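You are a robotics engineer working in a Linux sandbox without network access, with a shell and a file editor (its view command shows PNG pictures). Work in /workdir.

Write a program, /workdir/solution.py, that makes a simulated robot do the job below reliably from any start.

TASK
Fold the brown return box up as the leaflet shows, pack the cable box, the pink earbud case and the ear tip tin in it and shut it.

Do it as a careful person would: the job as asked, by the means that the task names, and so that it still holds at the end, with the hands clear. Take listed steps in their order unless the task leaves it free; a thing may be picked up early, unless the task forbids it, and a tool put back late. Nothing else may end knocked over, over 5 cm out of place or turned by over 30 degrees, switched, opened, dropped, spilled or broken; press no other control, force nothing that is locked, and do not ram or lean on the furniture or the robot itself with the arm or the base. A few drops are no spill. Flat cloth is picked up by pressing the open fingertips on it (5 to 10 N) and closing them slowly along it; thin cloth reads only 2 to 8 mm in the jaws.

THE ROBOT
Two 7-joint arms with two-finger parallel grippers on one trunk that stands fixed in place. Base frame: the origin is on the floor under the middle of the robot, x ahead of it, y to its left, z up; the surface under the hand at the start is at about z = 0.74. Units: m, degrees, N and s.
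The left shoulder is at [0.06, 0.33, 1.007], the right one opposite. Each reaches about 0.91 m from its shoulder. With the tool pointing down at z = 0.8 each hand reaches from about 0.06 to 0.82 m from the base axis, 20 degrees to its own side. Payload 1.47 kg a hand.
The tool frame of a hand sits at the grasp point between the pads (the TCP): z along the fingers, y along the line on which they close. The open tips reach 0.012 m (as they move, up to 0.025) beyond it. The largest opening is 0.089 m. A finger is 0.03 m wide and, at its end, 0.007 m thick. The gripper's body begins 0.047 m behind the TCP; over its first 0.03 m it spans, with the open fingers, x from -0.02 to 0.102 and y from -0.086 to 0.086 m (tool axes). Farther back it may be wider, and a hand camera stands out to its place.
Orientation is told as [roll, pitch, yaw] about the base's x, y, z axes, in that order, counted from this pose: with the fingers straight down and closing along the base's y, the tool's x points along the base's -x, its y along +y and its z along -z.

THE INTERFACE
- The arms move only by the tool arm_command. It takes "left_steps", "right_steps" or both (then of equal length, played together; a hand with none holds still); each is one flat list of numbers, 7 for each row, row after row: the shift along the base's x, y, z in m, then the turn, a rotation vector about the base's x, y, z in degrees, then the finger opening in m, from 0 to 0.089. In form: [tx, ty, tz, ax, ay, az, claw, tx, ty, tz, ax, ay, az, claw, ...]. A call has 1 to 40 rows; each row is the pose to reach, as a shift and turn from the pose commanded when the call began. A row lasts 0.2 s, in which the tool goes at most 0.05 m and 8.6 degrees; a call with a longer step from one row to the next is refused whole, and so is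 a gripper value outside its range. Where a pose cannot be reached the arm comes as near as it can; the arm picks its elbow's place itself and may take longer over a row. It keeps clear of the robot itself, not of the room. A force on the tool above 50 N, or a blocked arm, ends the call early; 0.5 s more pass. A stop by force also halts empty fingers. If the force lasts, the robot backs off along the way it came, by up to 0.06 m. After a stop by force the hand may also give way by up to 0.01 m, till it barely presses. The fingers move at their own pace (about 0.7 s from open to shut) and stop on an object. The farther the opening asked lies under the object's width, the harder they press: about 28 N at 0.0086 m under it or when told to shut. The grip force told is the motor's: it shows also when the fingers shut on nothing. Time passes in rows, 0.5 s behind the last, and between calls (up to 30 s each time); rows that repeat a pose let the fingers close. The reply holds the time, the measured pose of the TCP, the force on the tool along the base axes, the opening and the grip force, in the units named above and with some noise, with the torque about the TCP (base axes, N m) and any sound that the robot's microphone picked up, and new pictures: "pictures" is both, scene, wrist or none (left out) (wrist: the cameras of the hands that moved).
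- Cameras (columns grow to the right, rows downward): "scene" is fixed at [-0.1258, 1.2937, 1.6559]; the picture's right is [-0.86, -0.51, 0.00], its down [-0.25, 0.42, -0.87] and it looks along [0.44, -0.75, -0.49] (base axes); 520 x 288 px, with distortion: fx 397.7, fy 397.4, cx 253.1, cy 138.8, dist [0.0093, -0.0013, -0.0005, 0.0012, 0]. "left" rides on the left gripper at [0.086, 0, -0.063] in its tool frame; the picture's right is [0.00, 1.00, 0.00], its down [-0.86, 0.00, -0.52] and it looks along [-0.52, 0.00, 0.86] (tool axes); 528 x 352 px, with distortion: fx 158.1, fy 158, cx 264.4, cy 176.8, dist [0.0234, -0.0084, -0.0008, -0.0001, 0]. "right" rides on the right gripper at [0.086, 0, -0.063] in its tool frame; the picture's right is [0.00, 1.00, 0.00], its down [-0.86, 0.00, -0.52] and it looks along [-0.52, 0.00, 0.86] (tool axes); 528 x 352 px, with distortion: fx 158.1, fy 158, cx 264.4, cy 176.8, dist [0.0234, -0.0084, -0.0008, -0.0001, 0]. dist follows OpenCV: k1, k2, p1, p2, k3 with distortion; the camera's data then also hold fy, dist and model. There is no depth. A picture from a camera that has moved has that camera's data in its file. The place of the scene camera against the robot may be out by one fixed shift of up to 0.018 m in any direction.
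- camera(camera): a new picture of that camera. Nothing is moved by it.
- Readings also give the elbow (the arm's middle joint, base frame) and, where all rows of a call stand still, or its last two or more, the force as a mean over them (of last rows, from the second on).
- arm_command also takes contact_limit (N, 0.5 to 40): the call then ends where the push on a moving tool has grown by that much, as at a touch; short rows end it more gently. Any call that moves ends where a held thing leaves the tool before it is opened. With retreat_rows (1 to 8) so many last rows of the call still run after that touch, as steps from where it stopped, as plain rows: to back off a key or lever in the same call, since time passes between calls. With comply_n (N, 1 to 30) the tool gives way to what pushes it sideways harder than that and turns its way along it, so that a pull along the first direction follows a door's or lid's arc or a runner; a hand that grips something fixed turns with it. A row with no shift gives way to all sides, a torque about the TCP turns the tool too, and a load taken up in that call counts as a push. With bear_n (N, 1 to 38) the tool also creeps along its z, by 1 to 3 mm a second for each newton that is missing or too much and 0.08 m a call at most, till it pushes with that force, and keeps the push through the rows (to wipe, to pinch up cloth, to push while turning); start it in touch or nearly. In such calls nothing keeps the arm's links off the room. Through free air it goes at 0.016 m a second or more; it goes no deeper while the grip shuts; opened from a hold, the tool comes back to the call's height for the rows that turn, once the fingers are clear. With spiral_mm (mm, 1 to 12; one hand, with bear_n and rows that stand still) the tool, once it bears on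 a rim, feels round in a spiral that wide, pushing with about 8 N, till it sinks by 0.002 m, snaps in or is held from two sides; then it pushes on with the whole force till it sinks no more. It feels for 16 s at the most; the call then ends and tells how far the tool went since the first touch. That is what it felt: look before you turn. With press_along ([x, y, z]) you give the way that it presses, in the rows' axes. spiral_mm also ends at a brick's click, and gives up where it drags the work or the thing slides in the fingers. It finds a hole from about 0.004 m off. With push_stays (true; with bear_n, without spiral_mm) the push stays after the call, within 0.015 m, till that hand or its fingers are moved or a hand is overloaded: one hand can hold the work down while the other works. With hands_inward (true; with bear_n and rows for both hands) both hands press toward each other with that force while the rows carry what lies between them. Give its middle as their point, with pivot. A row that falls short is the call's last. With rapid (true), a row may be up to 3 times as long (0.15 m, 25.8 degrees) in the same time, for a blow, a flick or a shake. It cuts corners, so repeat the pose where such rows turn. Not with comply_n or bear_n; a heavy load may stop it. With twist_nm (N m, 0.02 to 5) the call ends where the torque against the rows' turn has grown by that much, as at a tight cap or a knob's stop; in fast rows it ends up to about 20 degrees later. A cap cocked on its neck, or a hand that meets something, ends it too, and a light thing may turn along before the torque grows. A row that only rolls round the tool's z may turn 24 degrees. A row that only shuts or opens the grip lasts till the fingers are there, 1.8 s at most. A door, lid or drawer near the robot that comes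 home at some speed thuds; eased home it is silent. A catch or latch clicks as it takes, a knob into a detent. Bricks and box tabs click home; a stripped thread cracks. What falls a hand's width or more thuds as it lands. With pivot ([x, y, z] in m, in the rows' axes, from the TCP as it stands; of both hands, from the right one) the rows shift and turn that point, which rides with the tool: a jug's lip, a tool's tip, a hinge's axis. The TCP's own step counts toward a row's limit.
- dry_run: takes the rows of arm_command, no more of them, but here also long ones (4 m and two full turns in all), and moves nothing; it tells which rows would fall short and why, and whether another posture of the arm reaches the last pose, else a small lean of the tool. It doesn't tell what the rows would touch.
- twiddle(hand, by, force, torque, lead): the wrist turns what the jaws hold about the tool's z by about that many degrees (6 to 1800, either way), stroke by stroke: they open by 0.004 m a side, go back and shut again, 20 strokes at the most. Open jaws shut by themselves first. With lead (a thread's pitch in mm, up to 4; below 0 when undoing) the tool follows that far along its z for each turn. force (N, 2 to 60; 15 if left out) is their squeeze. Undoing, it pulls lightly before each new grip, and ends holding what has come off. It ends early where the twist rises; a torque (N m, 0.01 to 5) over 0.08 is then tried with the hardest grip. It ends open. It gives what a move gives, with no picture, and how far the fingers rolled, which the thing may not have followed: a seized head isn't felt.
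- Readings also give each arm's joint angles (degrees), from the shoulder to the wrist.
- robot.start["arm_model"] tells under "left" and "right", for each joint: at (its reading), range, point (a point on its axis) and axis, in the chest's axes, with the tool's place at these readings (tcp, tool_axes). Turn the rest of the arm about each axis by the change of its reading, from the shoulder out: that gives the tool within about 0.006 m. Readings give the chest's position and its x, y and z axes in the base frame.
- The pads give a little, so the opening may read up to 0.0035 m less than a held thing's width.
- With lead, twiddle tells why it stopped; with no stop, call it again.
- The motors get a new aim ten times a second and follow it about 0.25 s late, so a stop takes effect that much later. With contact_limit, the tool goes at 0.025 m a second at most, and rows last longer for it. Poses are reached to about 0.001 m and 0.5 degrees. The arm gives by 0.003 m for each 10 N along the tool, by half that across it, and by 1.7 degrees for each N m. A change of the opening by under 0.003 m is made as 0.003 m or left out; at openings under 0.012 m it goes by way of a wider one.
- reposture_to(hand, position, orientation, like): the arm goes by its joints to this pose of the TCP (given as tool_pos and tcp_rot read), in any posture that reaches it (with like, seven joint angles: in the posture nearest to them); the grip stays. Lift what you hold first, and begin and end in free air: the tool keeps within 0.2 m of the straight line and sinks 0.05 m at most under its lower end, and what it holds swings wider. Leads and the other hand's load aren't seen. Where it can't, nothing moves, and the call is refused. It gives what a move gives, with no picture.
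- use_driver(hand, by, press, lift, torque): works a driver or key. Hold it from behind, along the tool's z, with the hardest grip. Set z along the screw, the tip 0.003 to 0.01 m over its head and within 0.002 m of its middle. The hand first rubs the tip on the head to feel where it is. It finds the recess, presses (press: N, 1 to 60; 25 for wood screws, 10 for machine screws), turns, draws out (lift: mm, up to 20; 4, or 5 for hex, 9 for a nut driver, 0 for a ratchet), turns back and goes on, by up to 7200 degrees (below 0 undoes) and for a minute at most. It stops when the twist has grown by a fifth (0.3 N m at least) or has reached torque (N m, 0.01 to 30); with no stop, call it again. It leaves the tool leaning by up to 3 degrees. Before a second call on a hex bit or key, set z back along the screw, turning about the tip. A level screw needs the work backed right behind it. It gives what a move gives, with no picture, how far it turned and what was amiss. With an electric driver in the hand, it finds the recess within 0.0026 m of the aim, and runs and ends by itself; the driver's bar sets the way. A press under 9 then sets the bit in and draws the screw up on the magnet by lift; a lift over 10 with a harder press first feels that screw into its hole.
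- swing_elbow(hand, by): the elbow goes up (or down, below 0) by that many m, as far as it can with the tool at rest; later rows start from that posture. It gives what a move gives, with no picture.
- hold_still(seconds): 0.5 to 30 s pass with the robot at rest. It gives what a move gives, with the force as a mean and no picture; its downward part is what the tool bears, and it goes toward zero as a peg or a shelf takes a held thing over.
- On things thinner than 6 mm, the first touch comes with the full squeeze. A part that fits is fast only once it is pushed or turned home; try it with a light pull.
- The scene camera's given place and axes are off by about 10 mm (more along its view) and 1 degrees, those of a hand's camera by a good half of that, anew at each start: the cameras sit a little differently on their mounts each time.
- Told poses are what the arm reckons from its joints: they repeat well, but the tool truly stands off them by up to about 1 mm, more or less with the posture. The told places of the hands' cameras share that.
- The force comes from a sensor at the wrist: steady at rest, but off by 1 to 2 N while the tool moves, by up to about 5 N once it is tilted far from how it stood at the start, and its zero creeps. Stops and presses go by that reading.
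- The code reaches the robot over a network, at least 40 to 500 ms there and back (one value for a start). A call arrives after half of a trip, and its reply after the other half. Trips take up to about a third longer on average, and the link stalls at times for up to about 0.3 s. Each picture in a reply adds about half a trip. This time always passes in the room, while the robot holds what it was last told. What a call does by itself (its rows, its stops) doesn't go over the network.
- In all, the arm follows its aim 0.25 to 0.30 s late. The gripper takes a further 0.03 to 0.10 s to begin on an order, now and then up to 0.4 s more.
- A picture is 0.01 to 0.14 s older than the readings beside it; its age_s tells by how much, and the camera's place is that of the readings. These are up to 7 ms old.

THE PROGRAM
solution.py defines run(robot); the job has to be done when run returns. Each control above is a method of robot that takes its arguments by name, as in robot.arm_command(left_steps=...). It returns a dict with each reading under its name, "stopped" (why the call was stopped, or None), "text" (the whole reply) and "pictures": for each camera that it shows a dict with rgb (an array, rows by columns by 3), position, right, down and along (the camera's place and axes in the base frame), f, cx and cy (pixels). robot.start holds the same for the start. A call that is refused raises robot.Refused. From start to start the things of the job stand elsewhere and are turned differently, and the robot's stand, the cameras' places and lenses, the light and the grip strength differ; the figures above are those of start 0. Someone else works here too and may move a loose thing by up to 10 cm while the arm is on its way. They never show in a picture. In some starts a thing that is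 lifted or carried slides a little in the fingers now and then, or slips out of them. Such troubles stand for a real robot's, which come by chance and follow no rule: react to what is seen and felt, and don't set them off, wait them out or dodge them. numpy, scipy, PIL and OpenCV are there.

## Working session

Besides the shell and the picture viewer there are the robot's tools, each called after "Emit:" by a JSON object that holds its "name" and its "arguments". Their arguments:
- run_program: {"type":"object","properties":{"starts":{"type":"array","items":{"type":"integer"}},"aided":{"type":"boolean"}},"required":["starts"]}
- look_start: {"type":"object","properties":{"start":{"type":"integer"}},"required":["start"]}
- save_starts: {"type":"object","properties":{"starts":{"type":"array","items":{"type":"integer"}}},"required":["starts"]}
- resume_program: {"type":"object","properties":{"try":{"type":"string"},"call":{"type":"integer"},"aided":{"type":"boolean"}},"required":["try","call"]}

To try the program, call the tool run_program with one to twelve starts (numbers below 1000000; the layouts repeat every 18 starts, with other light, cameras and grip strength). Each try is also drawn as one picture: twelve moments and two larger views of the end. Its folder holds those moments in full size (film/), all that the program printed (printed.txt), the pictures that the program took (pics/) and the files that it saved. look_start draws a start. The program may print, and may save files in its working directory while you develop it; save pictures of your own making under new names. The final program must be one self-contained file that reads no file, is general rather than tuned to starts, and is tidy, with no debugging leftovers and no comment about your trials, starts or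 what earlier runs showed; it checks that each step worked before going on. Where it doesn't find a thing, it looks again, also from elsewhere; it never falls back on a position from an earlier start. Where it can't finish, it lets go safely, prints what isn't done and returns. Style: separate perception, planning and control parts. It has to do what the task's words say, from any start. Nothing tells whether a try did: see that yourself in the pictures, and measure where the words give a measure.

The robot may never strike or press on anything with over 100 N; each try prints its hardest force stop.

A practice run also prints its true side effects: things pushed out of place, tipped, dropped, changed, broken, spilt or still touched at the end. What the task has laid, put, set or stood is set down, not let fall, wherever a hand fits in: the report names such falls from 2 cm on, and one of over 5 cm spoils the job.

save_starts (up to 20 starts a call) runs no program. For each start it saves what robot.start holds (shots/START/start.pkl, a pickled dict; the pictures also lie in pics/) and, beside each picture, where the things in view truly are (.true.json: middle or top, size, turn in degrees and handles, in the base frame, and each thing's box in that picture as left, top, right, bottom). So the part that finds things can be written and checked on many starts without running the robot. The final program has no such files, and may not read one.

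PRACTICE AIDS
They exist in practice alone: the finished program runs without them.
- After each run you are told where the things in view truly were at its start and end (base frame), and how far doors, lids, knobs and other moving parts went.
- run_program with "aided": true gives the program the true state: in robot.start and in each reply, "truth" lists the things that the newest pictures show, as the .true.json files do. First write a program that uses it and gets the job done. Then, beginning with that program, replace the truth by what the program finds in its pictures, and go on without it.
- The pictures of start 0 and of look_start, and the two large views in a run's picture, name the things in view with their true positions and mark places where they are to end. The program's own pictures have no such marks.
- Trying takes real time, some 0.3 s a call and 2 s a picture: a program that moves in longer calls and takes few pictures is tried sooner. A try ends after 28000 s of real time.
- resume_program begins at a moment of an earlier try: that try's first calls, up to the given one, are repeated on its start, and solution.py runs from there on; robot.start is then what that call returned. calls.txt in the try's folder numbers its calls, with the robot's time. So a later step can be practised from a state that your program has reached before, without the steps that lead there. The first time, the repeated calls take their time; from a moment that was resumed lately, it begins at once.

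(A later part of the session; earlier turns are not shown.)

```bash
cd /workdir && sed -n 128,152p src/c_planning.py && cat src/d_control.py && sed -n 1,300p src/e_job.py
```

```text
    def at_edge(self, gap):
        return self.pad(self.length + gap, 0, self.LEAN)

    def curl(self, compliance, top):
        """Follow the edge on its arc, aiming so far past it that the pad keeps its hold."""
        path = []
        for angle in np.arange(0, top + 1, 5):
            along = cos(angle) * self.way + sin(angle) * Z
            across = sin(angle) * self.way - cos(angle) * Z
            force = self.PUSH * along + 2.9 * min(1, angle / 14) * across
            lead = compliance @ force
            lead[2] = min(lead[2], lead[2] * min(1, 0.3 + angle / 5))
            path.append(self.pad(self.length - 0.3, angle, self.LEAN + angle / 5) - lead)
        return path

    def let_go(self):
        return [self.pad(self.length - 3, 30, 14), self.pad(self.length + 4, 22, (14 + self.heel) / 2),
                self.pad(self.length + 8, 0, self.heel, rise=3)]

    def hook(self):
        return [self.pad(self.length - 5, 0, self.heel, rise=3),
                *(self.pad(self.length - 6, angle, self.heel) for angle in (15, 30, 45))]

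    def fold_over(self, top, lean):
        """On to an angle well past the one wanted, since the card springs back."""


# ======================================================================================
# Control: poses in, calls to the robot out
# ======================================================================================

class Arms:
    """Moves the hands along lists of poses, and tells what they feel and see."""

    def __init__(self, robot):
        self.robot, self.reply = robot, robot.start
        self.aim = {hand: self.pose(hand) for hand in HANDS}
        self.adrift = set()
        self.mounts = {hand: np.zeros(6) for hand in HANDS}
        self.clicks = 0

    def pose(self, hand):
        turn = Rotation.from_euler("xyz", self.reply[f"{hand}_tcp_rot"], degrees=True).as_matrix()
        return Pose(np.array(self.reply[f"{hand}_tool_pos"]) * 1000 - DESK, turn @ FINGERS_DOWN,
                    self.reply[f"{hand}_opening"] * 1000)

    def force(self, hand):
        return np.array(self.reply[f"{hand}_force"])

    def grips(self, hand, width, tolerance):
        return abs(self.pose(hand).opening - width) < tolerance and self.reply[f"{hand}_grasp_force"] > 4

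    def view(self, hand, picture):
        other, elbow = self.pose(OTHER[hand]), np.array(self.reply[f"{OTHER[hand]}_elbow"]) * 1000 - DESK
        forearm = np.c_[np.linspace(wrist(other), elbow, 7), np.full(7, 65)]
        balls = np.vstack([hand_balls(self.pose(hand), camera=False), hand_balls(other), forearm])
        return View(picture, hand, balls, self.mounts)

    def look(self, hand):
        return self.view(hand, self.robot.camera(camera=hand)["pictures"][hand])

    def move(self, paths, pace=40.0, turn=8.0, rest=1, carrying=False, **options):
        """Play paths for one or both hands.  Gives False if a touch that was asked for ended them."""
        rows = cut_into_rows({hand: [self.aim[hand], *path] for hand, path in paths.items()}, pace, turn)
        rows += rows[-1:] * rest
        while rows:
            count = next((k for k, row in enumerate(rows) if k == 40 or any(
                angle_between(self.aim[hand].axes, pose.axes) > 170 for hand, pose in row.items())), len(rows))
            stopped = self._send(rows[:count], options)
            if not stopped:
                rows = rows[count:]
            elif "held thing left" in stopped and not carrying:
                row = re.search(r"stopped in row (\d+)", self.reply["text"])
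                rows = rows[max(int(row.group(1)) - 1, 1) if row else count:]
            elif "as much as was asked" in stopped:
                return False
            else:
                raise Trouble(stopped)
        return True

    def _send(self, rows, options):
        steps = {}
        for hand in rows[0]:
            aim = self.aim[hand]
            steps[f"{hand}_steps"] = [float(number) for row in rows for number in (
                *(row[hand].p - aim.p) / 1000,
                *Rotation.from_matrix(row[hand].axes @ aim.axes.T).as_rotvec(degrees=True),
                np.clip(row[hand].opening, 0, WIDE) / 1000)]
        self._call(self.robot.arm_command, **steps, **options)
        text, stopped = self.reply["text"], self.reply["stopped"]
        self.clicks += sum(line.count("click") for line in re.findall(r"heard:.*", text))
        for hand, goal in rows[-1].items():
            self.aim[hand] = goal
            short = f"{hand} hand out of reach" in text
            if stopped or short or "bear_n" in options:
                self._take_over(hand)
                self.adrift.add(hand)
            if short and not stopped and np.linalg.norm(self.pose(hand).p - goal.p) > 12:
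                stopped = f"the {hand} hand cannot reach there"
        return stopped

    def _call(self, control, **arguments):
        try:
            self.reply = control(**arguments)
        except self.robot.Refused as refusal:
            raise Trouble(f"refused: {refusal}") from None

    def _take_over(self, hand):
        self.aim[hand] = self.pose(hand).opened(self.aim[hand].opening)

    def travel(self, hand, goal, height=165.0):
        """Through free air to a pose in free air."""
        start = self.aim[hand]
        if np.linalg.norm(goal.p - start.p) < 25 and angle_between(start.axes, goal.axes) < 10:
            height = 0
        self.move({hand: transit(hand, start, goal, height)}, rest=2 if hand in self.adrift else 1)
        if hand in self.adrift:
            self.adrift.remove(hand)
            self._take_over(hand)
            self.move({hand: [goal]})

    def twisted(self, hand):
        """Whether the upper arm or the forearm has rolled so far that a joint may soon be at its end."""
        angles = self.reply[f"{hand}_joint angles"]
        return abs(angles[0]) > 110 or abs(angles[2]) > 72 or abs(angles[4]) > 105

    def unwind(self, hand, pose):
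        """Go to a pose with the elbow up and the last joint in the middle of its range."""
        way, _ = outward(hand, pose.p)
        swing = -SIGN[hand] * np.degrees(np.arctan2(way[1], way[0]))
        roll = SIGN[hand] * hand_yaw(hand, pose) - 180 + swing
        angles = Rotation.from_matrix(pose.axes @ FINGERS_DOWN).as_euler("xyz", degrees=True)
        self._call(self.robot.reposture_to, hand=hand, position=((pose.p + DESK) / 1000).tolist(),
                   orientation=angles.tolist(), like=[float(swing), 5.0, 0.0, 105.0, 0.0, 70.0, float(roll)])
        self.wait(0.5)
        self._take_over(hand)
        self.adrift.discard(hand)

    def wait(self, seconds):
        self._call(self.robot.hold_still, seconds=seconds)

    def press(self, hand, pose, force=32.0):
        """Bear down at a pose and keep bearing, slanted so that the arm's give does not drag."""
        way, distance = outward(hand, pose.p)
        down = -unit(way * np.interp(distance, [300, 600], [0.6, 0.42]) + Z)
        if not self.move({hand: [pose - 2 * down]}, pace=5, contact_limit=8.0):
            raise Trouble("the hand met something on its way down")
        self.move({hand: [self.aim[hand]]}, rest=7, bear_n=float(-down[2] * force), push_stays=True,
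                  press_along=down.tolist())
        if self.force(hand)[2] < force / 2 or self.pose(hand).p[2] > pose.p[2] + 2:
            raise Trouble("the hand does not bear on the card")

    def feel_desk(self, hand, pose):
        """How far above a pose the fingertips meet something."""
        self.move({hand: [pose + 15 * Z, pose + 4 * Z]}, pace=25)
        self.move({hand: [pose - 4 * Z]}, pace=0.6, contact_limit=1.5, rest=0)
        return self.pose(hand).p[2] - pose.p[2]

    def make_up(self, hand, share):
        """Aim on by a share of what the arm has given under its load."""
        aim = self.aim[hand]
        self.move({hand: [aim + share * (aim.p - self.pose(hand).p)]}, pace=3)

    def squeeze(self, hand, opening):
        self.move({hand: [self.aim[hand].opened(opening)]}, rest=2)

    def let_go(self, hand):
        """If the jaws hold something, lower it until it is borne, and open them."""
        pose = self.pose(hand)
        if pose.opening > 1.5 and self.reply[f"{hand}_grasp_force"] > 4:
            self.move({hand: [self.aim[hand] - max(pose.p[2] - 28, 1) * Z]}, pace=4, contact_limit=3.0)
            self.squeeze(hand, pose.opening + 14)

    def set_down(self, hand, pose, depth=8.0):
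        """Lower what the hand holds until it stands; gives how far above the pose that was."""
        self.move({hand: [pose + 12 * Z]}, pace=15, rest=0, carrying=True, contact_limit=5.0) and self.move(
            {hand: [pose - depth * Z]}, pace=2, rest=0, carrying=True, contact_limit=3.0)
        return self.pose(hand).p[2] - pose.p[2]


# ======================================================================================
# The job
# ======================================================================================

def doubt(panel, angles):
    return [{panel: float(angle)} for angle in angles]


def panel_doubt(panel):
    return doubt(panel, range(0, 95, 9))


def ear_doubt(side, end):
    return doubt(f"{side} {end} ear", range(-45, 100, 9))


def side_doubts(side):
    return [panel_doubt(f"{side} side"), ear_doubt(side, "front"), ear_doubt(side, "back")]


def walls(front, top, inner):
    return {"front wall": front, "wall top": top, "inner wall": inner}


def tray(tipped, back_wall):
    return {"tipped": tipped, "back wall": back_wall}


UPRIGHT_DOUBTS = [doubt(f"{side} side", (72, 80, 88)) for side in HANDS]
LATCHED = walls(90, 82, 98)
STRAIGHT_WALL = [walls(0, 0, 0), walls(0, 4, 11), walls(0, 10, 4), walls(25, 11, 4), walls(44, 11, 4)]
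BENT_WALL = [walls(front, *rest) for front in (15, 30, 45, 60) for rest in ((25, 30), (42, 45), (52, 62))]
TRAY_DOUBT = [tray(a, 0) for a in (28, 34, 40, 46)] + [tray(0, a) for a in (0, 25, 33, 41, 50)]
OPEN_LID = doubt("back wall", (25, 33, 41, 50))
BENT_LID = [{"back wall": back, "lid": lid} for back, lid in ((40, 0), (50, 15), (50, 48), (70, 48), (87, 92))]
SHUT = {"back wall": 87, "lid": 92, "flap": 90, "left wing": 90, "right wing": 90}


class Job:
    """The steps of the leaflet and the packing, each with its check."""

    def __init__(self, robot):
        self.arms = Arms(robot)
        self.box = self.site = self.desk = self.free = self.holding = None
        self.things, self.packed = {}, set()

    def steps(self):
        return [("find the box and the things", self.survey),
                ("raise the right side", partial(self.raise_side, "right")),
                ("raise the left side", partial(self.raise_side, "left")),
                ("lay the box crosswise", self.lay_crosswise),
                ("fold the back ears in", partial(self.fold_ears, "back")),
                ("fold the front ears in", partial(self.fold_ears, "front")),
                ("raise the front wall", self.raise_front_wall),
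                ("lock the inner wall", self.lock_inner_wall),
                ("crease the back wall", self.tip_tray),
                ("fold the left wing", partial(self.fold_wing, "left")),
                ("fold the right wing", partial(self.fold_wing, "right")),
                ("fold the flap", self.fold_flap),
                ("raise the back wall", self.lower_tray),
                *((f"pack the {name}", partial(self.pack, name)) for name in PACKING),
                ("shut the lid", self.shut_lid)]

    def attempt(self, name, step, tries=6):
        for count in range(tries):
            try:
                if count:
                    self.withdraw()
                    self.look_around()
                step()
                return True
            except Trouble as trouble:
                print(f"{name}: {trouble}")
        return False

    # ---- moving in the box's axes

    def go(self, hand, path, **options):
        return self.arms.move({hand: [self.box.pose(pose) for pose in path]}, **options)

    def go_both(self, left, right, **options):
        """Both hands get rows, so that one that only presses keeps its push."""
        paths = {hand: [self.box.pose(pose) for pose in path] or [self.arms.aim[hand]]
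                 for hand, path in zip(HANDS, (left, right))}
        self.arms.move(paths, **options)

    def travel_height(self):
        return max(165.0, max(face[..., 2].max() for face in self.box.faces().values()) + 75)

    def travel(self, hand, pose):
        if self.arms.twisted(hand):
            self.go_home(hand)
        self.arms.travel(hand, pose, self.travel_height())

    def fly(self, hand, pose):
        self.travel(hand, self.box.pose(pose))

    def go_home(self, hand, *busy):
        pose = home(hand, self.box.y, self.arms.aim[OTHER[hand]].p[1], *busy)
        twisted = self.arms.twisted(hand)
        self.arms.travel(hand, pose, self.travel_height())
        if twisted or self.arms.twisted(hand):
            self.arms.move({hand: [pose + 80 * Z]})
            self.arms.unwind(hand, pose + 80 * Z)

    def release(self):
        if self.holding:
            hand, self.holding = self.holding[0], None
            self.go_home(hand)

    def withdraw(self):
        """Let go of whatever the jaws hold and take both hands away."""
        self.holding = None
        for hand in sorted(HANDS, key=lambda hand: -self.arms.pose(hand).p[2]):
            self.arms.let_go(hand)
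            self.arms.move({hand: [self.arms.aim[hand] + max(120 - self.arms.aim[hand].p[2], 10) * Z]}, pace=20)
        if self.box:
            for hand in HANDS:
                self.go_home(hand)

    # ---- looking

    def sweep_views(self):
        """Pairs of pictures of the desk, each from other places."""
        for x, y, yaw in ((560, 165, 180), (480, 185, 90), (440, 230, 180), (520, 260, 135), (420, 150, 200)):
            self.arms.move({hand: transit(hand, self.arms.aim[hand], hover(x, s * y - 15, s * yaw, 270), 0)
                            for hand, s in SIGN.items()})
            yield [self.arms.look(hand) for hand in HANDS]

    def survey(self):
        """Find the blank and the things, learn how the cameras sit, and plan where to work."""
        pictures = self.arms.reply["pictures"]
        views = [self.arms.view(hand, pictures[hand]) for hand in HANDS if hand in pictures]
        for hand in HANDS:
            self.arms.unwind(hand, hover(430, 240 * SIGN[hand], 180, 280))
        for pair in self.sweep_views():
            views = views[-4:] + pair
            if len(views) < 6:
                continue
            guess = search_box(views, Box(500, 0, 0), np.arange(0, 360, 5))
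            box, quality = fit_box(views, guess, calibrate=True, spans=(10, 6, 3, 2.5))
            for view in views:
                view.mask_robot()
            things = [find_thing(views, thing) for thing in THINGS]
            if quality > 0.8 and all(things):
                self.box, self.things = box, {thing.name: thing for thing in things}
                self.desk = DeskMap(views, box, things)
                self.site = choose_site(self.desk)
                self.free = keep_free(box, self.site, sides_done=False)
                return
        raise Trouble("they are not all in sight")

    def look_around(self):
        """Find the box and the things again, wherever they have got to."""
        if self.box is None:
            return
        missing, best = set(self.things) - self.packed, (self.box, 0.45)
        for pair in self.sweep_views():
            fits = [locate_box(view, self.box, []) for view in pair]
            best = max(best, *fits, key=lambda fit: fit[1])
            missing -= self.note_things(pair, 450)
            if best[1] > 0.6 and not missing:
                break
        self.box = best[0]
        for hand in HANDS:
            self.go_home(hand)

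    def sight(self, views, name, within):
        """A thing as these pictures show it, on the free desk and not too far from where it was."""
        thing = self.things[name]
        return find_thing(views, thing,
                          lambda foot: np.linalg.norm(foot - thing.foot) < within and self.desk.room(foot) > 8)

    def note_things(self, views, within=130):
        """Follow things that have moved; gives the names of all that were seen."""
        seen = {name: self.sight(views, name, 130 if name in self.packed else within) for name in self.things}
        for name, found in seen.items():
            if found and np.linalg.norm(found.foot - self.things[name].foot) > 12:
                self.things[name] = found
        return {name for name, found in seen.items() if found}

    def observe(self, hand, *doubts):
        """Look at the box from where the hand is; gives how far it was from where it was known."""
        view = self.arms.look(hand)
        box, quality = locate_box(view, self.box, doubts)
        if quality < 0.45:
            raise Trouble("the box does not look as it should")
        moved, self.box = self.box.offset(box), box
        self.note_things([view])
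        return moved

    def inspect(self, hand, lookout, *doubts):
        for _ in range(3):
            self.fly(hand, lookout)
            if self.observe(hand, *doubts) < 20:
                return
        raise Trouble("the box does not stay where it is")

    def expect(self, panel, least):
        if self.box.fold(panel) < least:
            raise Trouble(f"the {panel} stands at {self.box.fold(panel):.0f} degrees only")

    # ---- making room and holding the box down

    def in_the_way(self):
        return [name for name, thing in self.things.items()
                if self.free is not None and DESK_GRID.read(self.free, thing.hull()).min() < 4]

    def clear_things(self):
        for _ in range(6):
            if not self.in_the_way():
                return
            self.release()
            self.park(self.in_the_way()[0], self.free)
        raise Trouble("things are in the way")

    def prepare(self, hand, lookout, hold, *doubts):
        """Have the other hand hold the box down, and see the box from this one."""
        other = OTHER[hand]
        for _ in range(4):
            self.clear_things()
            if self.holding != (other, *hold.p):
                self.release()
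                self.go_home(hand)
                self.fly(other, hold + 70 * Z)
                self.fly(hand, lookout)
                if self.observe(hand, *doubts) > 12 or self.in_the_way():
                    self.go_home(hand)
                    self.go_home(other)
                    continue
                self.holding = (other, *hold.p)
                self.go(other, way_down(hold, self.box), pace=20, rest=0)
                self.arms.press(other, self.box.pose(hold))
            self.fly(hand, lookout)
            if self.observe(hand, *doubts) < 12 and not self.in_the_way():
                return
            self.go_home(hand)
            self.release()
        raise Trouble("the box does not stay where it is")

    # ---- folding

    def push_on(self, hand, crease):
        return self.arms.force(hand) @ self.box.axes @ crease.way

    def curl_edge(self, hand, crease, top=40):
        """Feel for the desk and the panel's edge and curl it up.  Gives the crease as felt."""
        self.fly(hand, crease.at_edge(7) + 70 * Z)
        rise = self.arms.feel_desk(hand, self.box.pose(crease.at_edge(7)))
        crease = crease.shifted((rise - 0.5) * Z)
        self.go(hand, [crease.at_edge(2), crease.at_edge(-4.5)], pace=1.5, rest=2)
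        pose, aim = self.arms.pose(hand), self.arms.aim[hand]
        held_back = (pose.p - aim.p) @ self.box.axes @ crease.way + (pose.opening - aim.opening) / 2
        crease = crease.shifted((held_back - 4.5) * crease.way)
        compliance = give(hand, self.box, crease.hinge)
        self.go(hand, crease.curl(compliance, 0), pace=2, rest=2)
        missing = crease.PUSH - self.push_on(hand, crease)
        deeper = crease.shifted(-0.8 * np.clip(missing, -3, 5) * crease.way)
        self.go(hand, deeper.curl(compliance, 0) * 2 + deeper.curl(compliance, top), pace=3, rest=2)
        caught = self.push_on(hand, crease) > 4
        self.go(hand, crease.let_go(), pace=6)
        if not caught:
            raise Trouble("the finger slid off the edge")
        return crease

    def fold_panel(self, hand, panel, crease, top, lean, dwell, spread=False):
        """Fold a panel over and hold it there for `dwell` seconds, so that the crease sets."""
        if self.box.fold(panel) < 25:
            crease = self.curl_edge(hand, crease)
        else:
            self.fly(hand, crease.let_go()[-1] + 70 * Z)
            self.go(hand, crease.let_go()[-1:], pace=20)
        if not self.go(hand, crease.hook(), pace=4, rest=0, contact_limit=8.0):
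            raise Trouble(f"the finger did not get under the {panel}")
        self.go(hand, crease.fold_over(top, lean), pace=7, rest=2)
        self.arms.wait(0.4 * dwell)
        self.arms.make_up(hand, 0.4)
        self.arms.wait(0.6 * dwell)
        self.go(hand, crease.leave(top, lean, spread), pace=12, rest=0)
        self.box = self.box.folded({panel: top / 2})

    def raise_side(self, side):
        lookout, panel = hover(60, 160 * SIGN[side], 180), f"{side} side"
        self.free = keep_free(self.box, self.site, sides_done=False)
        if side == "left" and choose_side_place(self.box, self.site) is not self.box:
            self.carry_box(choose_side_place(self.box, self.site))
        self.prepare(side, lookout, side_holder(OTHER[side], self.box), panel_doubt(panel))
        self.fold_panel(side, panel, SIDES[side], 165, 12, dwell=7, spread=True)
        self.inspect(side, lookout, *side_doubts(side))
        self.expect(panel, 60)

    def carry_box(self, goal):
        """Take the blank by its right side and lay it down elsewhere."""
        lookout = hover(60, -130, 180)
        self.clear_things()
        self.release()
        self.go_home("left")
        self.inspect("right", lookout, *side_doubts("right"))
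```

```bash
cd /workdir && sed -n 300,610p src/e_job.py && cat src/z_debug.py
```

```text
        self.inspect("right", lookout, *side_doubts("right"))
        if self.box.offset(goal) < 20:
            return
        if self.in_the_way():
            raise Trouble("a thing has been put in the way")
        lean = np.clip(90 - self.box.fold("right side"), 4, 25)
        self.fly("right", side_grip(lean, 44) + 70 * Z)
        self.go("right", [side_grip(lean, 44)], pace=20)
        self.arms.squeeze("right", 0)
        if not self.arms.grips("right", CARD, 2):
            raise Trouble("the jaws missed the side")
        lifted = side_grip(25, 0) + 30 * Z
        self.go("right", [lifted], pace=10, turn=4, carrying=True)
        places = box_way(self.box, goal)
        try:
            self.arms.move({"right": [place.pose(lifted) for place in places]}, pace=18, turn=6, carrying=True)
        finally:
            self.box = nearest_place(places, lifted, self.arms.pose("right"))
        self.go("right", [side_grip(6, 0) + 12 * Z], pace=10, turn=4, rest=0, carrying=True)
        rise = self.arms.set_down("right", self.box.pose(side_grip(0, 0)), depth=3)
        self.go("right", [side_grip(0, 0) + rise * Z, side_grip(0, 36) + rise * Z], rest=2)
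        self.box = self.box.folded({"right side": 86})
        self.inspect("right", lookout, *side_doubts("right"))
        if self.box.offset(goal) > 20:
            raise Trouble("the blank slid in the jaws")

    def lay_crosswise(self):
        self.free = keep_free(self.box, self.site, sides_done=True)
        self.carry_box(self.site)
        self.free = keep_free(self.box, self.box, sides_done=True)

    def fold_ears(self, end):
        hand, way = ("left", -1) if end == "front" else ("right", 1)
        lookout = hover(130 * way, 20, -90)
        doubts = [ear_doubt(side, end) for side in HANDS] + UPRIGHT_DOUBTS
        self.prepare(hand, lookout, end_holder(OTHER[hand]), *doubts)
        for side in HANDS:
            if self.box.fold(f"{side} {end} ear") < 65:
                sweep, back = ear_sweep(side, way)
                self.fly(hand, sweep[0])
                self.go(hand, sweep, pace=10, rest=0)
                self.arms.wait(3.5)
                self.go(hand, back, pace=15, rest=0)
        self.inspect(hand, lookout, *doubts)
        for side in HANDS:
            self.expect(f"{side} {end} ear", 65)

    def raise_front_wall(self):
        lookout = hover(-130, 20, -90)
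        self.prepare("left", lookout, end_holder("right"), STRAIGHT_WALL)
        for side in HANDS:
            nudge = side_nudge(side)
            self.fly("left", nudge[0])
            self.go("left", nudge, pace=12, rest=2)
            self.go("left", nudge[::-1], pace=20, rest=0)
            self.box = self.box.folded({f"{side} side": 88})
        hook, lift, away = front_wall_lift(self.curl_edge("left", INNER_WALL, top=45))
        if not self.go("left", hook, pace=4, rest=0, contact_limit=8.0):
            raise Trouble("the finger did not get under the inner wall")
        self.go("left", lift, pace=6, rest=2)
        self.go("left", away, pace=10, rest=0)
        self.box = self.box.folded(walls(44, 11, 4))
        self.inspect("left", lookout, STRAIGHT_WALL)
        self.expect("front wall", 25)

    def lock_inner_wall(self):
        bent = self.box.fold("wall top") + self.box.fold("inner wall") > 45
        if self.holding is None:
            self.prepare("left", hover(-130, 20, -90), end_holder("right"),
                         BENT_WALL + [LATCHED] if bent else STRAIGHT_WALL)
        clicks = self.arms.clicks
        approach, roll = inner_wall_roll(bent)
        self.fly("left", approach[0])
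        self.go("left", approach, pace=20, rest=0)
        self.box = self.box.folded(walls(45, 52, 62))
        self.go("left", roll, pace=5)
        self.arms.wait(2.0)
        if not any(self.pinch_walls() for _ in range(3)):
            raise Trouble("the inner wall does not close on the ears")
        self.go("left", [wall_pinch(0, 9), hover(-58, 0, -90, 14, 30)], rest=2)
        self.go("left", [hover(-58, 0, -90, 70, 30), hover(-58, 0, -90, 70, 0)], pace=20, rest=2)
        for v, depth in ((0, 5), (50, 7), (-50, 7)):
            if self.arms.clicks < clicks + 2:
                self.go("left", [hover(-58, v, -90, 62, 0), hover(-58, v, -90, 57, 0)], rest=0)
                self.go("left", [hover(-58, v, -90, 53 - depth, 0)], pace=2)
                self.go("left", [hover(-58, v, -90, 62, 0)], rest=0)
        self.box = self.box.folded(LATCHED)
        self.go_home("left")
        self.holding = None
        self.inspect("right", hover(20, 20, -90), BENT_WALL + [LATCHED])
        self.expect("inner wall", 80)
        self.box = self.box.folded(LATCHED)

    def pinch_walls(self):
        """Squeeze the inner wall home, drawing it up so that its tabs ride over the floor."""
        self.go("left", [wall_pinch(*row) for row in ((31, 12), (31, 5), (24, 5), (18, 6), (10, 8))], pace=3)
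        for height in (9, 11, 13, 15):
            self.go("left", [wall_pinch(0, height)], rest=2)
            if 7 < self.arms.pose("left").opening < 10.8:
                return True
        return False

    def grip_front_wall(self, height):
        tipped = self.box.fold("tipped")
        astride = wall_grip(height, tipped, 40)
        self.fly("right", astride - 65 * astride.axes[:, 2])
        if not self.go("right", [astride], pace=20, contact_limit=10.0):
            raise Trouble("a finger met the front wall")
        self.arms.squeeze("right", 0)
        if not self.arms.grips("right", 9.5, 3):
            raise Trouble("the jaws missed the front wall")

    def swing_tray(self, height, start, end):
        path = [wall_grip(height, angle, 0) for angle in np.linspace(start, end, int(abs(end - start) / 10) + 2)]
        self.go("right", path, pace=15, turn=6, carrying=True)

    def let_tray_go(self, height, tipped):
        self.arms.squeeze("right", 34)
        astride = wall_grip(height, tipped, 34)
        self.go("right", [astride - 60 * astride.axes[:, 2]], pace=20, rest=0)

    def tip_tray(self):
        """Crease the back wall by tipping the tray over it, and leave the lid lying flat."""
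        lookout = hover(20, 20, -90)
        self.clear_things()
        self.inspect("right", lookout, TRAY_DOUBT)
        self.grip_front_wall(18)
        self.swing_tray(18, self.box.fold("tipped"), 91)
        self.arms.wait(2.0)
        self.swing_tray(18, 91, 38)
        self.let_tray_go(18, 38)
        self.box = self.box.folded(tray(38, 0))
        self.inspect("right", hover(60, 20, -90, 170), TRAY_DOUBT)
        self.expect("tipped", 25)
        self.box = self.box.folded({"back wall": 0})

    def hold_lid(self, lookout, panel):
        doubts = [panel_doubt(panel)] if self.holding else [TRAY_DOUBT, panel_doubt(panel)]
        self.prepare("right", lookout, LID_HOLDER, *doubts)
        self.box = self.box.folded(tray(38, 0))

    def fold_wing(self, side):
        lookout, panel = hover(260, 110 * SIGN[side], 180), f"{side} wing"
        self.hold_lid(lookout, panel)
        self.fold_panel("right", panel, WINGS[side], 165, 12, dwell=2.5)
        self.inspect("right", lookout, panel_doubt(panel))
        self.expect(panel, 65)

    def fold_flap(self):
        lookout = hover(310, 20, -90)
        self.hold_lid(lookout, "flap")
        self.fold_panel("right", "flap", FLAP, 104, 30, dwell=1.5)
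        self.inspect("right", lookout, panel_doubt("flap"))
        self.expect("flap", 32)

    def lower_tray(self):
        """Set the tray back on its floor, which lifts the back wall and the lid."""
        lookout = hover(20, 20, -90, 180)
        self.go_home("right")
        self.release()
        self.free = None
        self.inspect("right", lookout, TRAY_DOUBT)
        if self.box.fold("tipped") > 10:
            self.grip_front_wall(26)
            self.swing_tray(26, self.box.fold("tipped"), 0)
            self.let_tray_go(26, 0)
            self.box = self.box.folded(tray(0, 35))
            self.inspect("right", lookout, TRAY_DOUBT)
        self.expect("back wall", 15)
        self.box = self.box.folded({"tipped": 0})

    # ---- handling the things

    def obstacles(self, name):
        return Obstacles(self.desk, self.box, [thing for thing in self.things.values() if thing.name != name])

    def sight_closely(self, hand, name, above):
        """Look at a thing from a pose above it and, since glare can hide it, from both sides of that."""
        self.travel(hand, above)
        found = self.sight([self.arms.look(hand)], name, 150)
        for side in (1, -1):
            if found is None:
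                self.travel(hand, above + 80 * side * above.axes[:, 1] + (self.travel_height() - above.p[2]) * Z)
                found = self.sight([self.arms.look(hand)], name, 150)
                self.travel(hand, above)
        if found is None:
            raise Trouble(f"the {name} is not where it was")
        return found

    def pick(self, hand, name, spans, leans=(0,)):
        """Look at a thing from close by and grip it.  Gives the hand's pose and the span between the jaws."""
        for _ in range(4):
            thing = self.things[name]
            grip, span = choose_grip(hand, thing, spans, leans, self.obstacles(name))
            self.go_home(OTHER[hand], thing.y)
            found = self.things[name] = self.sight_closely(hand, name, grip.opened(WIDE) + 82 * Z)
            turn = 0 if thing.round else wrap(found.yaw - thing.yaw, period=180)
            if np.linalg.norm(found.foot - thing.foot) < 15 and abs(turn) < 20:
                break
        else:
            raise Trouble(f"the {name} does not stay where it is")
        grip = grip.turned(spin(Z, turn), thing.foot) + (found.foot - thing.foot)
        self.arms.move({hand: [grip + 55 * Z, grip + 25 * Z]}, pace=25)
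        if not self.arms.move({hand: [grip]}, pace=5, contact_limit=5.0):
            raise Trouble(f"a finger met the {name}")
        self.arms.squeeze(hand, span - 9)
        if not self.arms.grips(hand, span, 4.5):
            raise Trouble(f"the jaws missed the {name}")
        return grip.opened(span - 9), span

    def put(self, hand, way, pose, span):
        """Carry a thing along a way and set it down; gives how far above the pose it stood."""
        self.arms.move({hand: way}, pace=25, carrying=True)
        if not self.arms.grips(hand, span, 4.5):
            raise Trouble("it slipped out of the jaws")
        rise = self.arms.set_down(hand, pose)
        self.arms.squeeze(hand, span + 7)
        self.arms.move({hand: [self.arms.aim[hand] + 50 * Z]}, pace=15, rest=0)
        return rise

    def park(self, name, free):
        """Move a thing to where it is out of the way, and in plain reach."""
        thing = self.things[name]
        others = [other for other in self.things.values() if other is not thing]
        hands = [hand for hand in HANDS if in_plain_reach(hand, thing.foot)]
        hand, _ = choose_parking(hands or [nearer_hand(thing.foot)], thing, others, self.desk, free)
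        if hands:
            grip, span = self.pick(hand, name, [thing.width])
        else:
            grip, span = self.pick(hand, name, [thing.width, thing.length], leans=(-25, 25))
        thing = self.things[name]
        _, spot = choose_parking([hand], thing, others, self.desk, free)
        there = grip + (spot - thing.foot)
        self.go_home(OTHER[hand], thing.y, spot[1])
        self.put(hand, way_across(hand, grip, there, Obstacles(self.desk, self.box, [])), there, span)
        self.things[name] = thing.at(*spot[:2], thing.yaw)

    def pack(self, name):
        thing, span = self.things[name], packing_span(self.things[name])
        self.packed.discard(name)
        if not lies_packed(thing, self.box) or can_grip(thing, span, self.obstacles(name)):
            if not in_plain_reach(nearer_hand(thing.foot), thing.foot):
                self.park(name, keep_free(self.box, self.box, sides_done=True))
            hand = nearer_hand(self.things[name].foot)
            grip, _ = self.pick(hand, name, [span])
            way, slot = way_into_tray(hand, self.things[name], grip, self.box, self.obstacles(name))
            rise = self.put(hand, way, slot, span)
            self.things[name] = self.things[name].at(*slot.p[:2], slot.yaw() + 90 * (span == thing.length))
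            self.inspect(hand, hover(0, 20, -90, 180), OPEN_LID)
            if rise > 8 or not lies_packed(self.things[name], self.box):
                raise Trouble("it does not lie well in the tray")
        self.packed.add(name)

    # ---- shutting

    def shut_lid(self):
        """The right hand swings the lid over; the left one steadies the tray, then tucks the flap in."""
        tried = "lid" in self.box.folds
        self.go_home("right")
        self.inspect("left", hover(-70, 20, -90, 180), BENT_LID if tried else OPEN_LID)
        for name in PACKING:
            if not tried and not lies_packed(self.things[name], self.box):
                self.pack(name)
                raise Trouble(f"the {name} had to be packed again")
        start = min(self.box.fold("back wall"), 60)
        seat = front_pusher(-63, 53, x=-3)
        steady = seat - give("left", self.box, seat.p) @ [-2, 0, 14]
        self.fly("left", seat + [-20, 0, 50])
        self.fly("right", under_lid(start) + [28, 0, 95])
        self.go_both([seat + 4 * Z], [under_lid(start) + 20 * X], pace=25)
        self.go_both([steady], [], pace=5, rest=2)
        self.box = self.box.folded(BENT_LID[2])
        rising = [under_lid(angle) for angle in np.linspace(start, 85, 6)]
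        self.go_both([], rising + [on_lid(88).opened(70)] + [on_lid(gape) for gape in (80, 70, 62, 55)], pace=12)
        self.go_both([seat, front_pusher(-63, 53, 38, -14), front_pusher(-63, 46, 42)], [], pace=4)
        self.go_both([], [on_lid(gape) for gape in (48, 42, 35, 28, 25)], pace=4)
        self.go_both([front_pusher(-70, 47, 42), front_pusher(-105, 60, 40), front_pusher(-108, 100)], [], pace=15)
        self.go_both([on_flap(25, 35, 45)] + [on_flap(25, fold) for fold in (45, 60, 75, 90, 100, 107)], [], pace=5)
        self.go_both([front_pusher(-48, 65)], [on_lid(17)], pace=3)
        self.go_both([front_pusher(-75, 68), front_pusher(-120, 110)], [], pace=12, rest=0)
        self.go_both([], [on_lid(10, 28), on_lid(4, 22), on_lid(1, 18)], pace=4, rest=2)
        borne_up = self.arms.pose("right").p[2] - self.arms.aim["right"].p[2]
        lifted = on_lid(0, 18).opened(86)
        self.go("right", [lifted + 4 * Z, lifted + [20, 0, 90]], pace=10, rest=0)
        if borne_up > 6:
            raise Trouble("the lid does not go down")
        self.go_home("right")
        self.fly("left", hover(0, 60, -90, 170))
        view = self.arms.look("left")
        box, quality = locate_box(view, self.box.folded(SHUT), [])
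        if quality < 0.3 or view.stray_card(box) > 0.08:
            raise Trouble("the lid has not stayed shut")
        self.box = box


def run(robot):
    job = Job(robot)
    steps = job.steps()
    for index, (name, step) in enumerate(steps):
        if not job.attempt(name, step):
            print("Not done:", "; ".join(name for name, _ in steps[index:]))
            break
    if not job.attempt("take the hands away", job.withdraw, tries=1):
        print("Not done: take the hands away")


# ---------------- debugging wrapper (not part of the final program) ----------------
import builtins, inspect, pickle, os, time, traceback
def print(*a):
    with open('out.txt','a') as f: builtins.print(*a,file=f)
SHORT={'left side':'LS','right side':'RS','left front ear':'LF','right front ear':'RF','left back ear':'LB','right back ear':'RB','front wall':'FW','wall top':'WT','inner wall':'IW','back wall':'BW','lid':'LID','left wing':'LW','right wing':'RW','flap':'FL','tipped':'TIP'}
TN={'left wing':'left lid wing','right wing':'right lid wing','flap':'lid flap'}
TT={'earbud case':'pink earbud case','ear tip tin':'ear tip tin','cable box':'cable box'}
def fm(x): return '('+','.join(str(int(round(a))) for a in x)+')'
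class Spy:
    def __init__(s,robot,n0=0): s.r=robot; s.n=n0; s.truth={}; s.seen={}; s.Refused=robot.Refused; s.start=robot.start; s.note(robot.start); s.pics=False; s.t=0
    def note(s,r):
        T=r.get('truth')
        if T: s.truth.update({t['name']:t for t in (T['things'] if isinstance(T,dict) else T)})
        s.t=r.get('time_s',getattr(s,'t',0))
    def __getattr__(s,k):
        def f(**kw):
            if k=='arm_command' and s.pics: kw['pictures']='wrist'
            r=getattr(s.r,k)(**kw); s.n+=1; s.note(r); return r
        return f
    def angles(s):
        now={v:s.truth['brown return box '+TN.get(k,k)]['now'] for k,v in SHORT.items() if 'brown return box '+TN.get(k,k) in s.truth}
        new={v:a for v,a in now.items() if abs(a-s.seen.get(v,0))>1.4}; s.seen.update(new)
        return ' '.join(f'{v}={a:.0f}' for v,a in new.items())
    def err(s,box):
        b=s.truth.get('brown return box')
        if not b: return ''
        f=box.faces()['floor'].mean((0,1)); e=(f-(np.array(b['centre'])*1000-DESK))@box.axes
        return f" err{fm([e[0],e[1],wrap(box.yaw-b['yaw']-90)])}"
def run(robot):
    import glob
    st=None; FIRST=0
    if robot.start['time_s']>1:
        def dist(f):
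            s=pickle.load(open(f,'rb')); return round(sum(np.linalg.norm(s['aim'][h][0]-(np.array(robot.start[h+'_tool_pos'])*1000-DESK)) for h in HANDS)/3+abs(s.get('t',robot.start['time_s']+1)-robot.start['time_s'])),-os.path.getmtime(f)
        f=min(glob.glob('/workdir/runs/*/state_[0-9][0-9].pkl'),key=dist); st=pickle.load(open(f,'rb')); FIRST=int(f[-6:-4]); print('resumed',f[14:],dist(f)[0])
    spy=Spy(robot,st['call'] if st else 0); job=Job(spy); J={'step':''}
    if st:
        job.box=Box(*st['box']); job.site=Box(*st['site']); job.free=st['free']; job.holding=st['holding']
        job.desk=DeskMap.__new__(DeskMap); job.desk.__dict__.update(st['desk']); job.things={k:Thing(*v) for k,v in st['things'].items()}
        job.arms.mounts.update(st['mounts']); job.arms.aim={h:Pose(*v) for h,v in st['aim'].items()}; job.arms.adrift=st['adrift']; job.packed=st.get('packed',set())
    def state():
        t=lambda o:tuple(getattr(o,k) for k in o.__dataclass_fields__)
        return dict(box=t(job.box),site=t(job.site),free=job.free,holding=job.holding,desk=job.desk.__dict__,things={k:t(v) for k,v in job.things.items()},mounts=job.arms.mounts,aim={h:t(v) for h,v in job.arms.aim.items()},adrift=job.arms.adrift,packed=job.packed,call=spy.n,t=spy.t)
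    L0=Job.__init__.__code__.co_firstlineno-41
    def who():
        for f in inspect.stack(0)[2:]:
            if f.function not in ('go','go_both','move','_send','send','squeeze','fly','go_home','<genexpr>'): return f'{f.function}:{f.lineno-L0}' if f.lineno>L0 else f.function
    send0=Arms._send
    def send(self,rows,options):
        w=who()
        if any(k in w for k in FINE) and len(rows)>3 and 'bear_n' not in options:
            for k in range(0,len(rows),3):
                stopped=send1(self,rows[k:k+3],options,w,True)
                if stopped: break
            return stopped
        return send1(self,rows,options,w)
    def send1(self,rows,options,w,fine=False):
        spy.pics=any(k in J['step'] for k in PICS) and not w.startswith('travel')
        stopped=send0(self,rows,options); o=''; B=job.box.axes if job.box else np.eye(3)
        for h,g in rows[-1].items():
            p=self.pose(h); e=(p.p-g.p)@B; F=self.force(h)@B; x=''
            if fine: x+=f' at{fm(job.box.local(p.p+p.axes[:,2]*finger_reach(p.opening)))}'
            if abs(e).max()>1.9: x+=f' e{fm(e)}'
            if abs(F).max()>3.4: x+=f' F{fm(F)}'
            if abs(p.opening-g.opening)>1.9: x+=f' w{p.opening:.1f}'
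            j=self.reply[h+'_joint angles']
            if max(abs(j[2]),abs(j[4]))>100 or abs(j[0])>130 or abs(j[6])>165: x+=f' J{fm(j)}'
            if x: o+=' '+h[0].upper()+x
        ex=[l[:150] for l in self.reply['text'].split('\n') if re.search('heard|out of reach|stopped in',l) and 'as much as was asked' not in l]
        a=spy.angles() if spy.pics else ''
        if not ex and not a and (w.startswith('set_down') or w.startswith('feel_desk') or w.startswith('carry_box') and 'F(' not in o and 'e(' not in o): return stopped
        if o or ex or a or stopped: print(f'  #{spy.n} {w}{o}', a, *ex, 'touch' if stopped and not ex else '')
        return stopped
    Arms._send=send
    look0=Arms.view; views=[]
    def view(self,hand,picture):
        v=look0(self,hand,picture); pickle.dump(dict(pic={**picture,'rgb':np.asarray(picture['rgb'])},hand=hand,balls=v.balls,mounts=self.mounts,box=job.box and (job.box.x,job.box.y,job.box.yaw,job.box.folds),truth=spy.truth,step=J['step']),open(f'view_{spy.n:03d}_{hand}.pkl','wb')); return v
    Arms.view=view
    loc0=locate_box
    def loc(view,box,doubts,**k):
        b,q=loc0(view,box,doubts,**k); L=sorted({n for c in doubts for n in c[0]})
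        print(f'  #{spy.n} see {view.hand[0].upper()} q{q:.2f} mv{box.offset(b):.1f}{spy.err(b)}',' '.join(f'{SHORT[n].lower()}={b.fold(n):.0f}' for n in L),'|',spy.angles()); return b,q
    globals()['locate_box']=loc
    find0=find_thing
    def find(views,thing,*a):
        f=find0(views,thing,*a); t=spy.truth.get(TT[thing.name]); w=[x.function for x in inspect.stack(0)[1:4] if x.function not in('sight','<dictcomp>','<listcomp>')][0]
        if w!='note_things' or (f and np.linalg.norm(f.foot-thing.foot)>12):
            print(f'  #{spy.n} {w} {thing.name}',f and fm([f.x,f.y,f.yaw]),('err'+fm([f.x-t['centre'][0]*1000,f.y-t['centre'][1]*1000,wrap(f.yaw-t['yaw'],0,180)*(not f.round)])) if f and t else '')
        return f
    globals()['find_thing']=find
    for nm in ('feel_desk','set_down'):
        def mk(f0,nm=nm):
            def f(self,*a,**k): r=f0(self,*a,**k); print(f'  #{spy.n} {nm} {r:.1f}'); return r
            return f
        setattr(Arms,nm,mk(getattr(Arms,nm)))
    uw0=Arms.unwind
    def uw(self,h,p):
        j=self.reply[h+'_joint angles']; t=spy.t; uw0(self,h,p)
        if job.box: print(f'  #{spy.n} unwind {h} {fm(j)} -> {fm(self.reply[h+"_joint angles"])} {spy.t-t:.0f}s')
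    Arms.unwind=uw
    sc0=View.stray_card
    def sc(self,b): r=sc0(self,b); print(f'  stray {r:.3f}'); return r
    View.stray_card=sc
    steps=job.steps(); c0=time.process_time()
    try:
        for i,(name,step) in enumerate(steps):
            if i<FIRST: continue
            if i>LAST: break
            J['step']=name; print(f'[{i}] {name} call {spy.n} t={spy.t:.0f} cpu={time.process_time()-c0:.0f}', job.box and fm([job.box.x,job.box.y,job.box.yaw]),*[fm(job.arms.reply[h+'_joint angles'][0:5:2]) for h in HANDS])
            if job.box: pickle.dump(state(),open(f'state_{i:02d}.pkl','wb'))
            if not job.attempt(name,step,TRIES): print('FAILED',name); break
        else: job.withdraw(); print(f'DONE t={spy.t:.0f}'); spy.camera(camera='scene'); print(spy.angles())
        if job.box: pickle.dump(state(),open(f'state_end.pkl','wb'))
    except Exception: print(traceback.format_exc())
```

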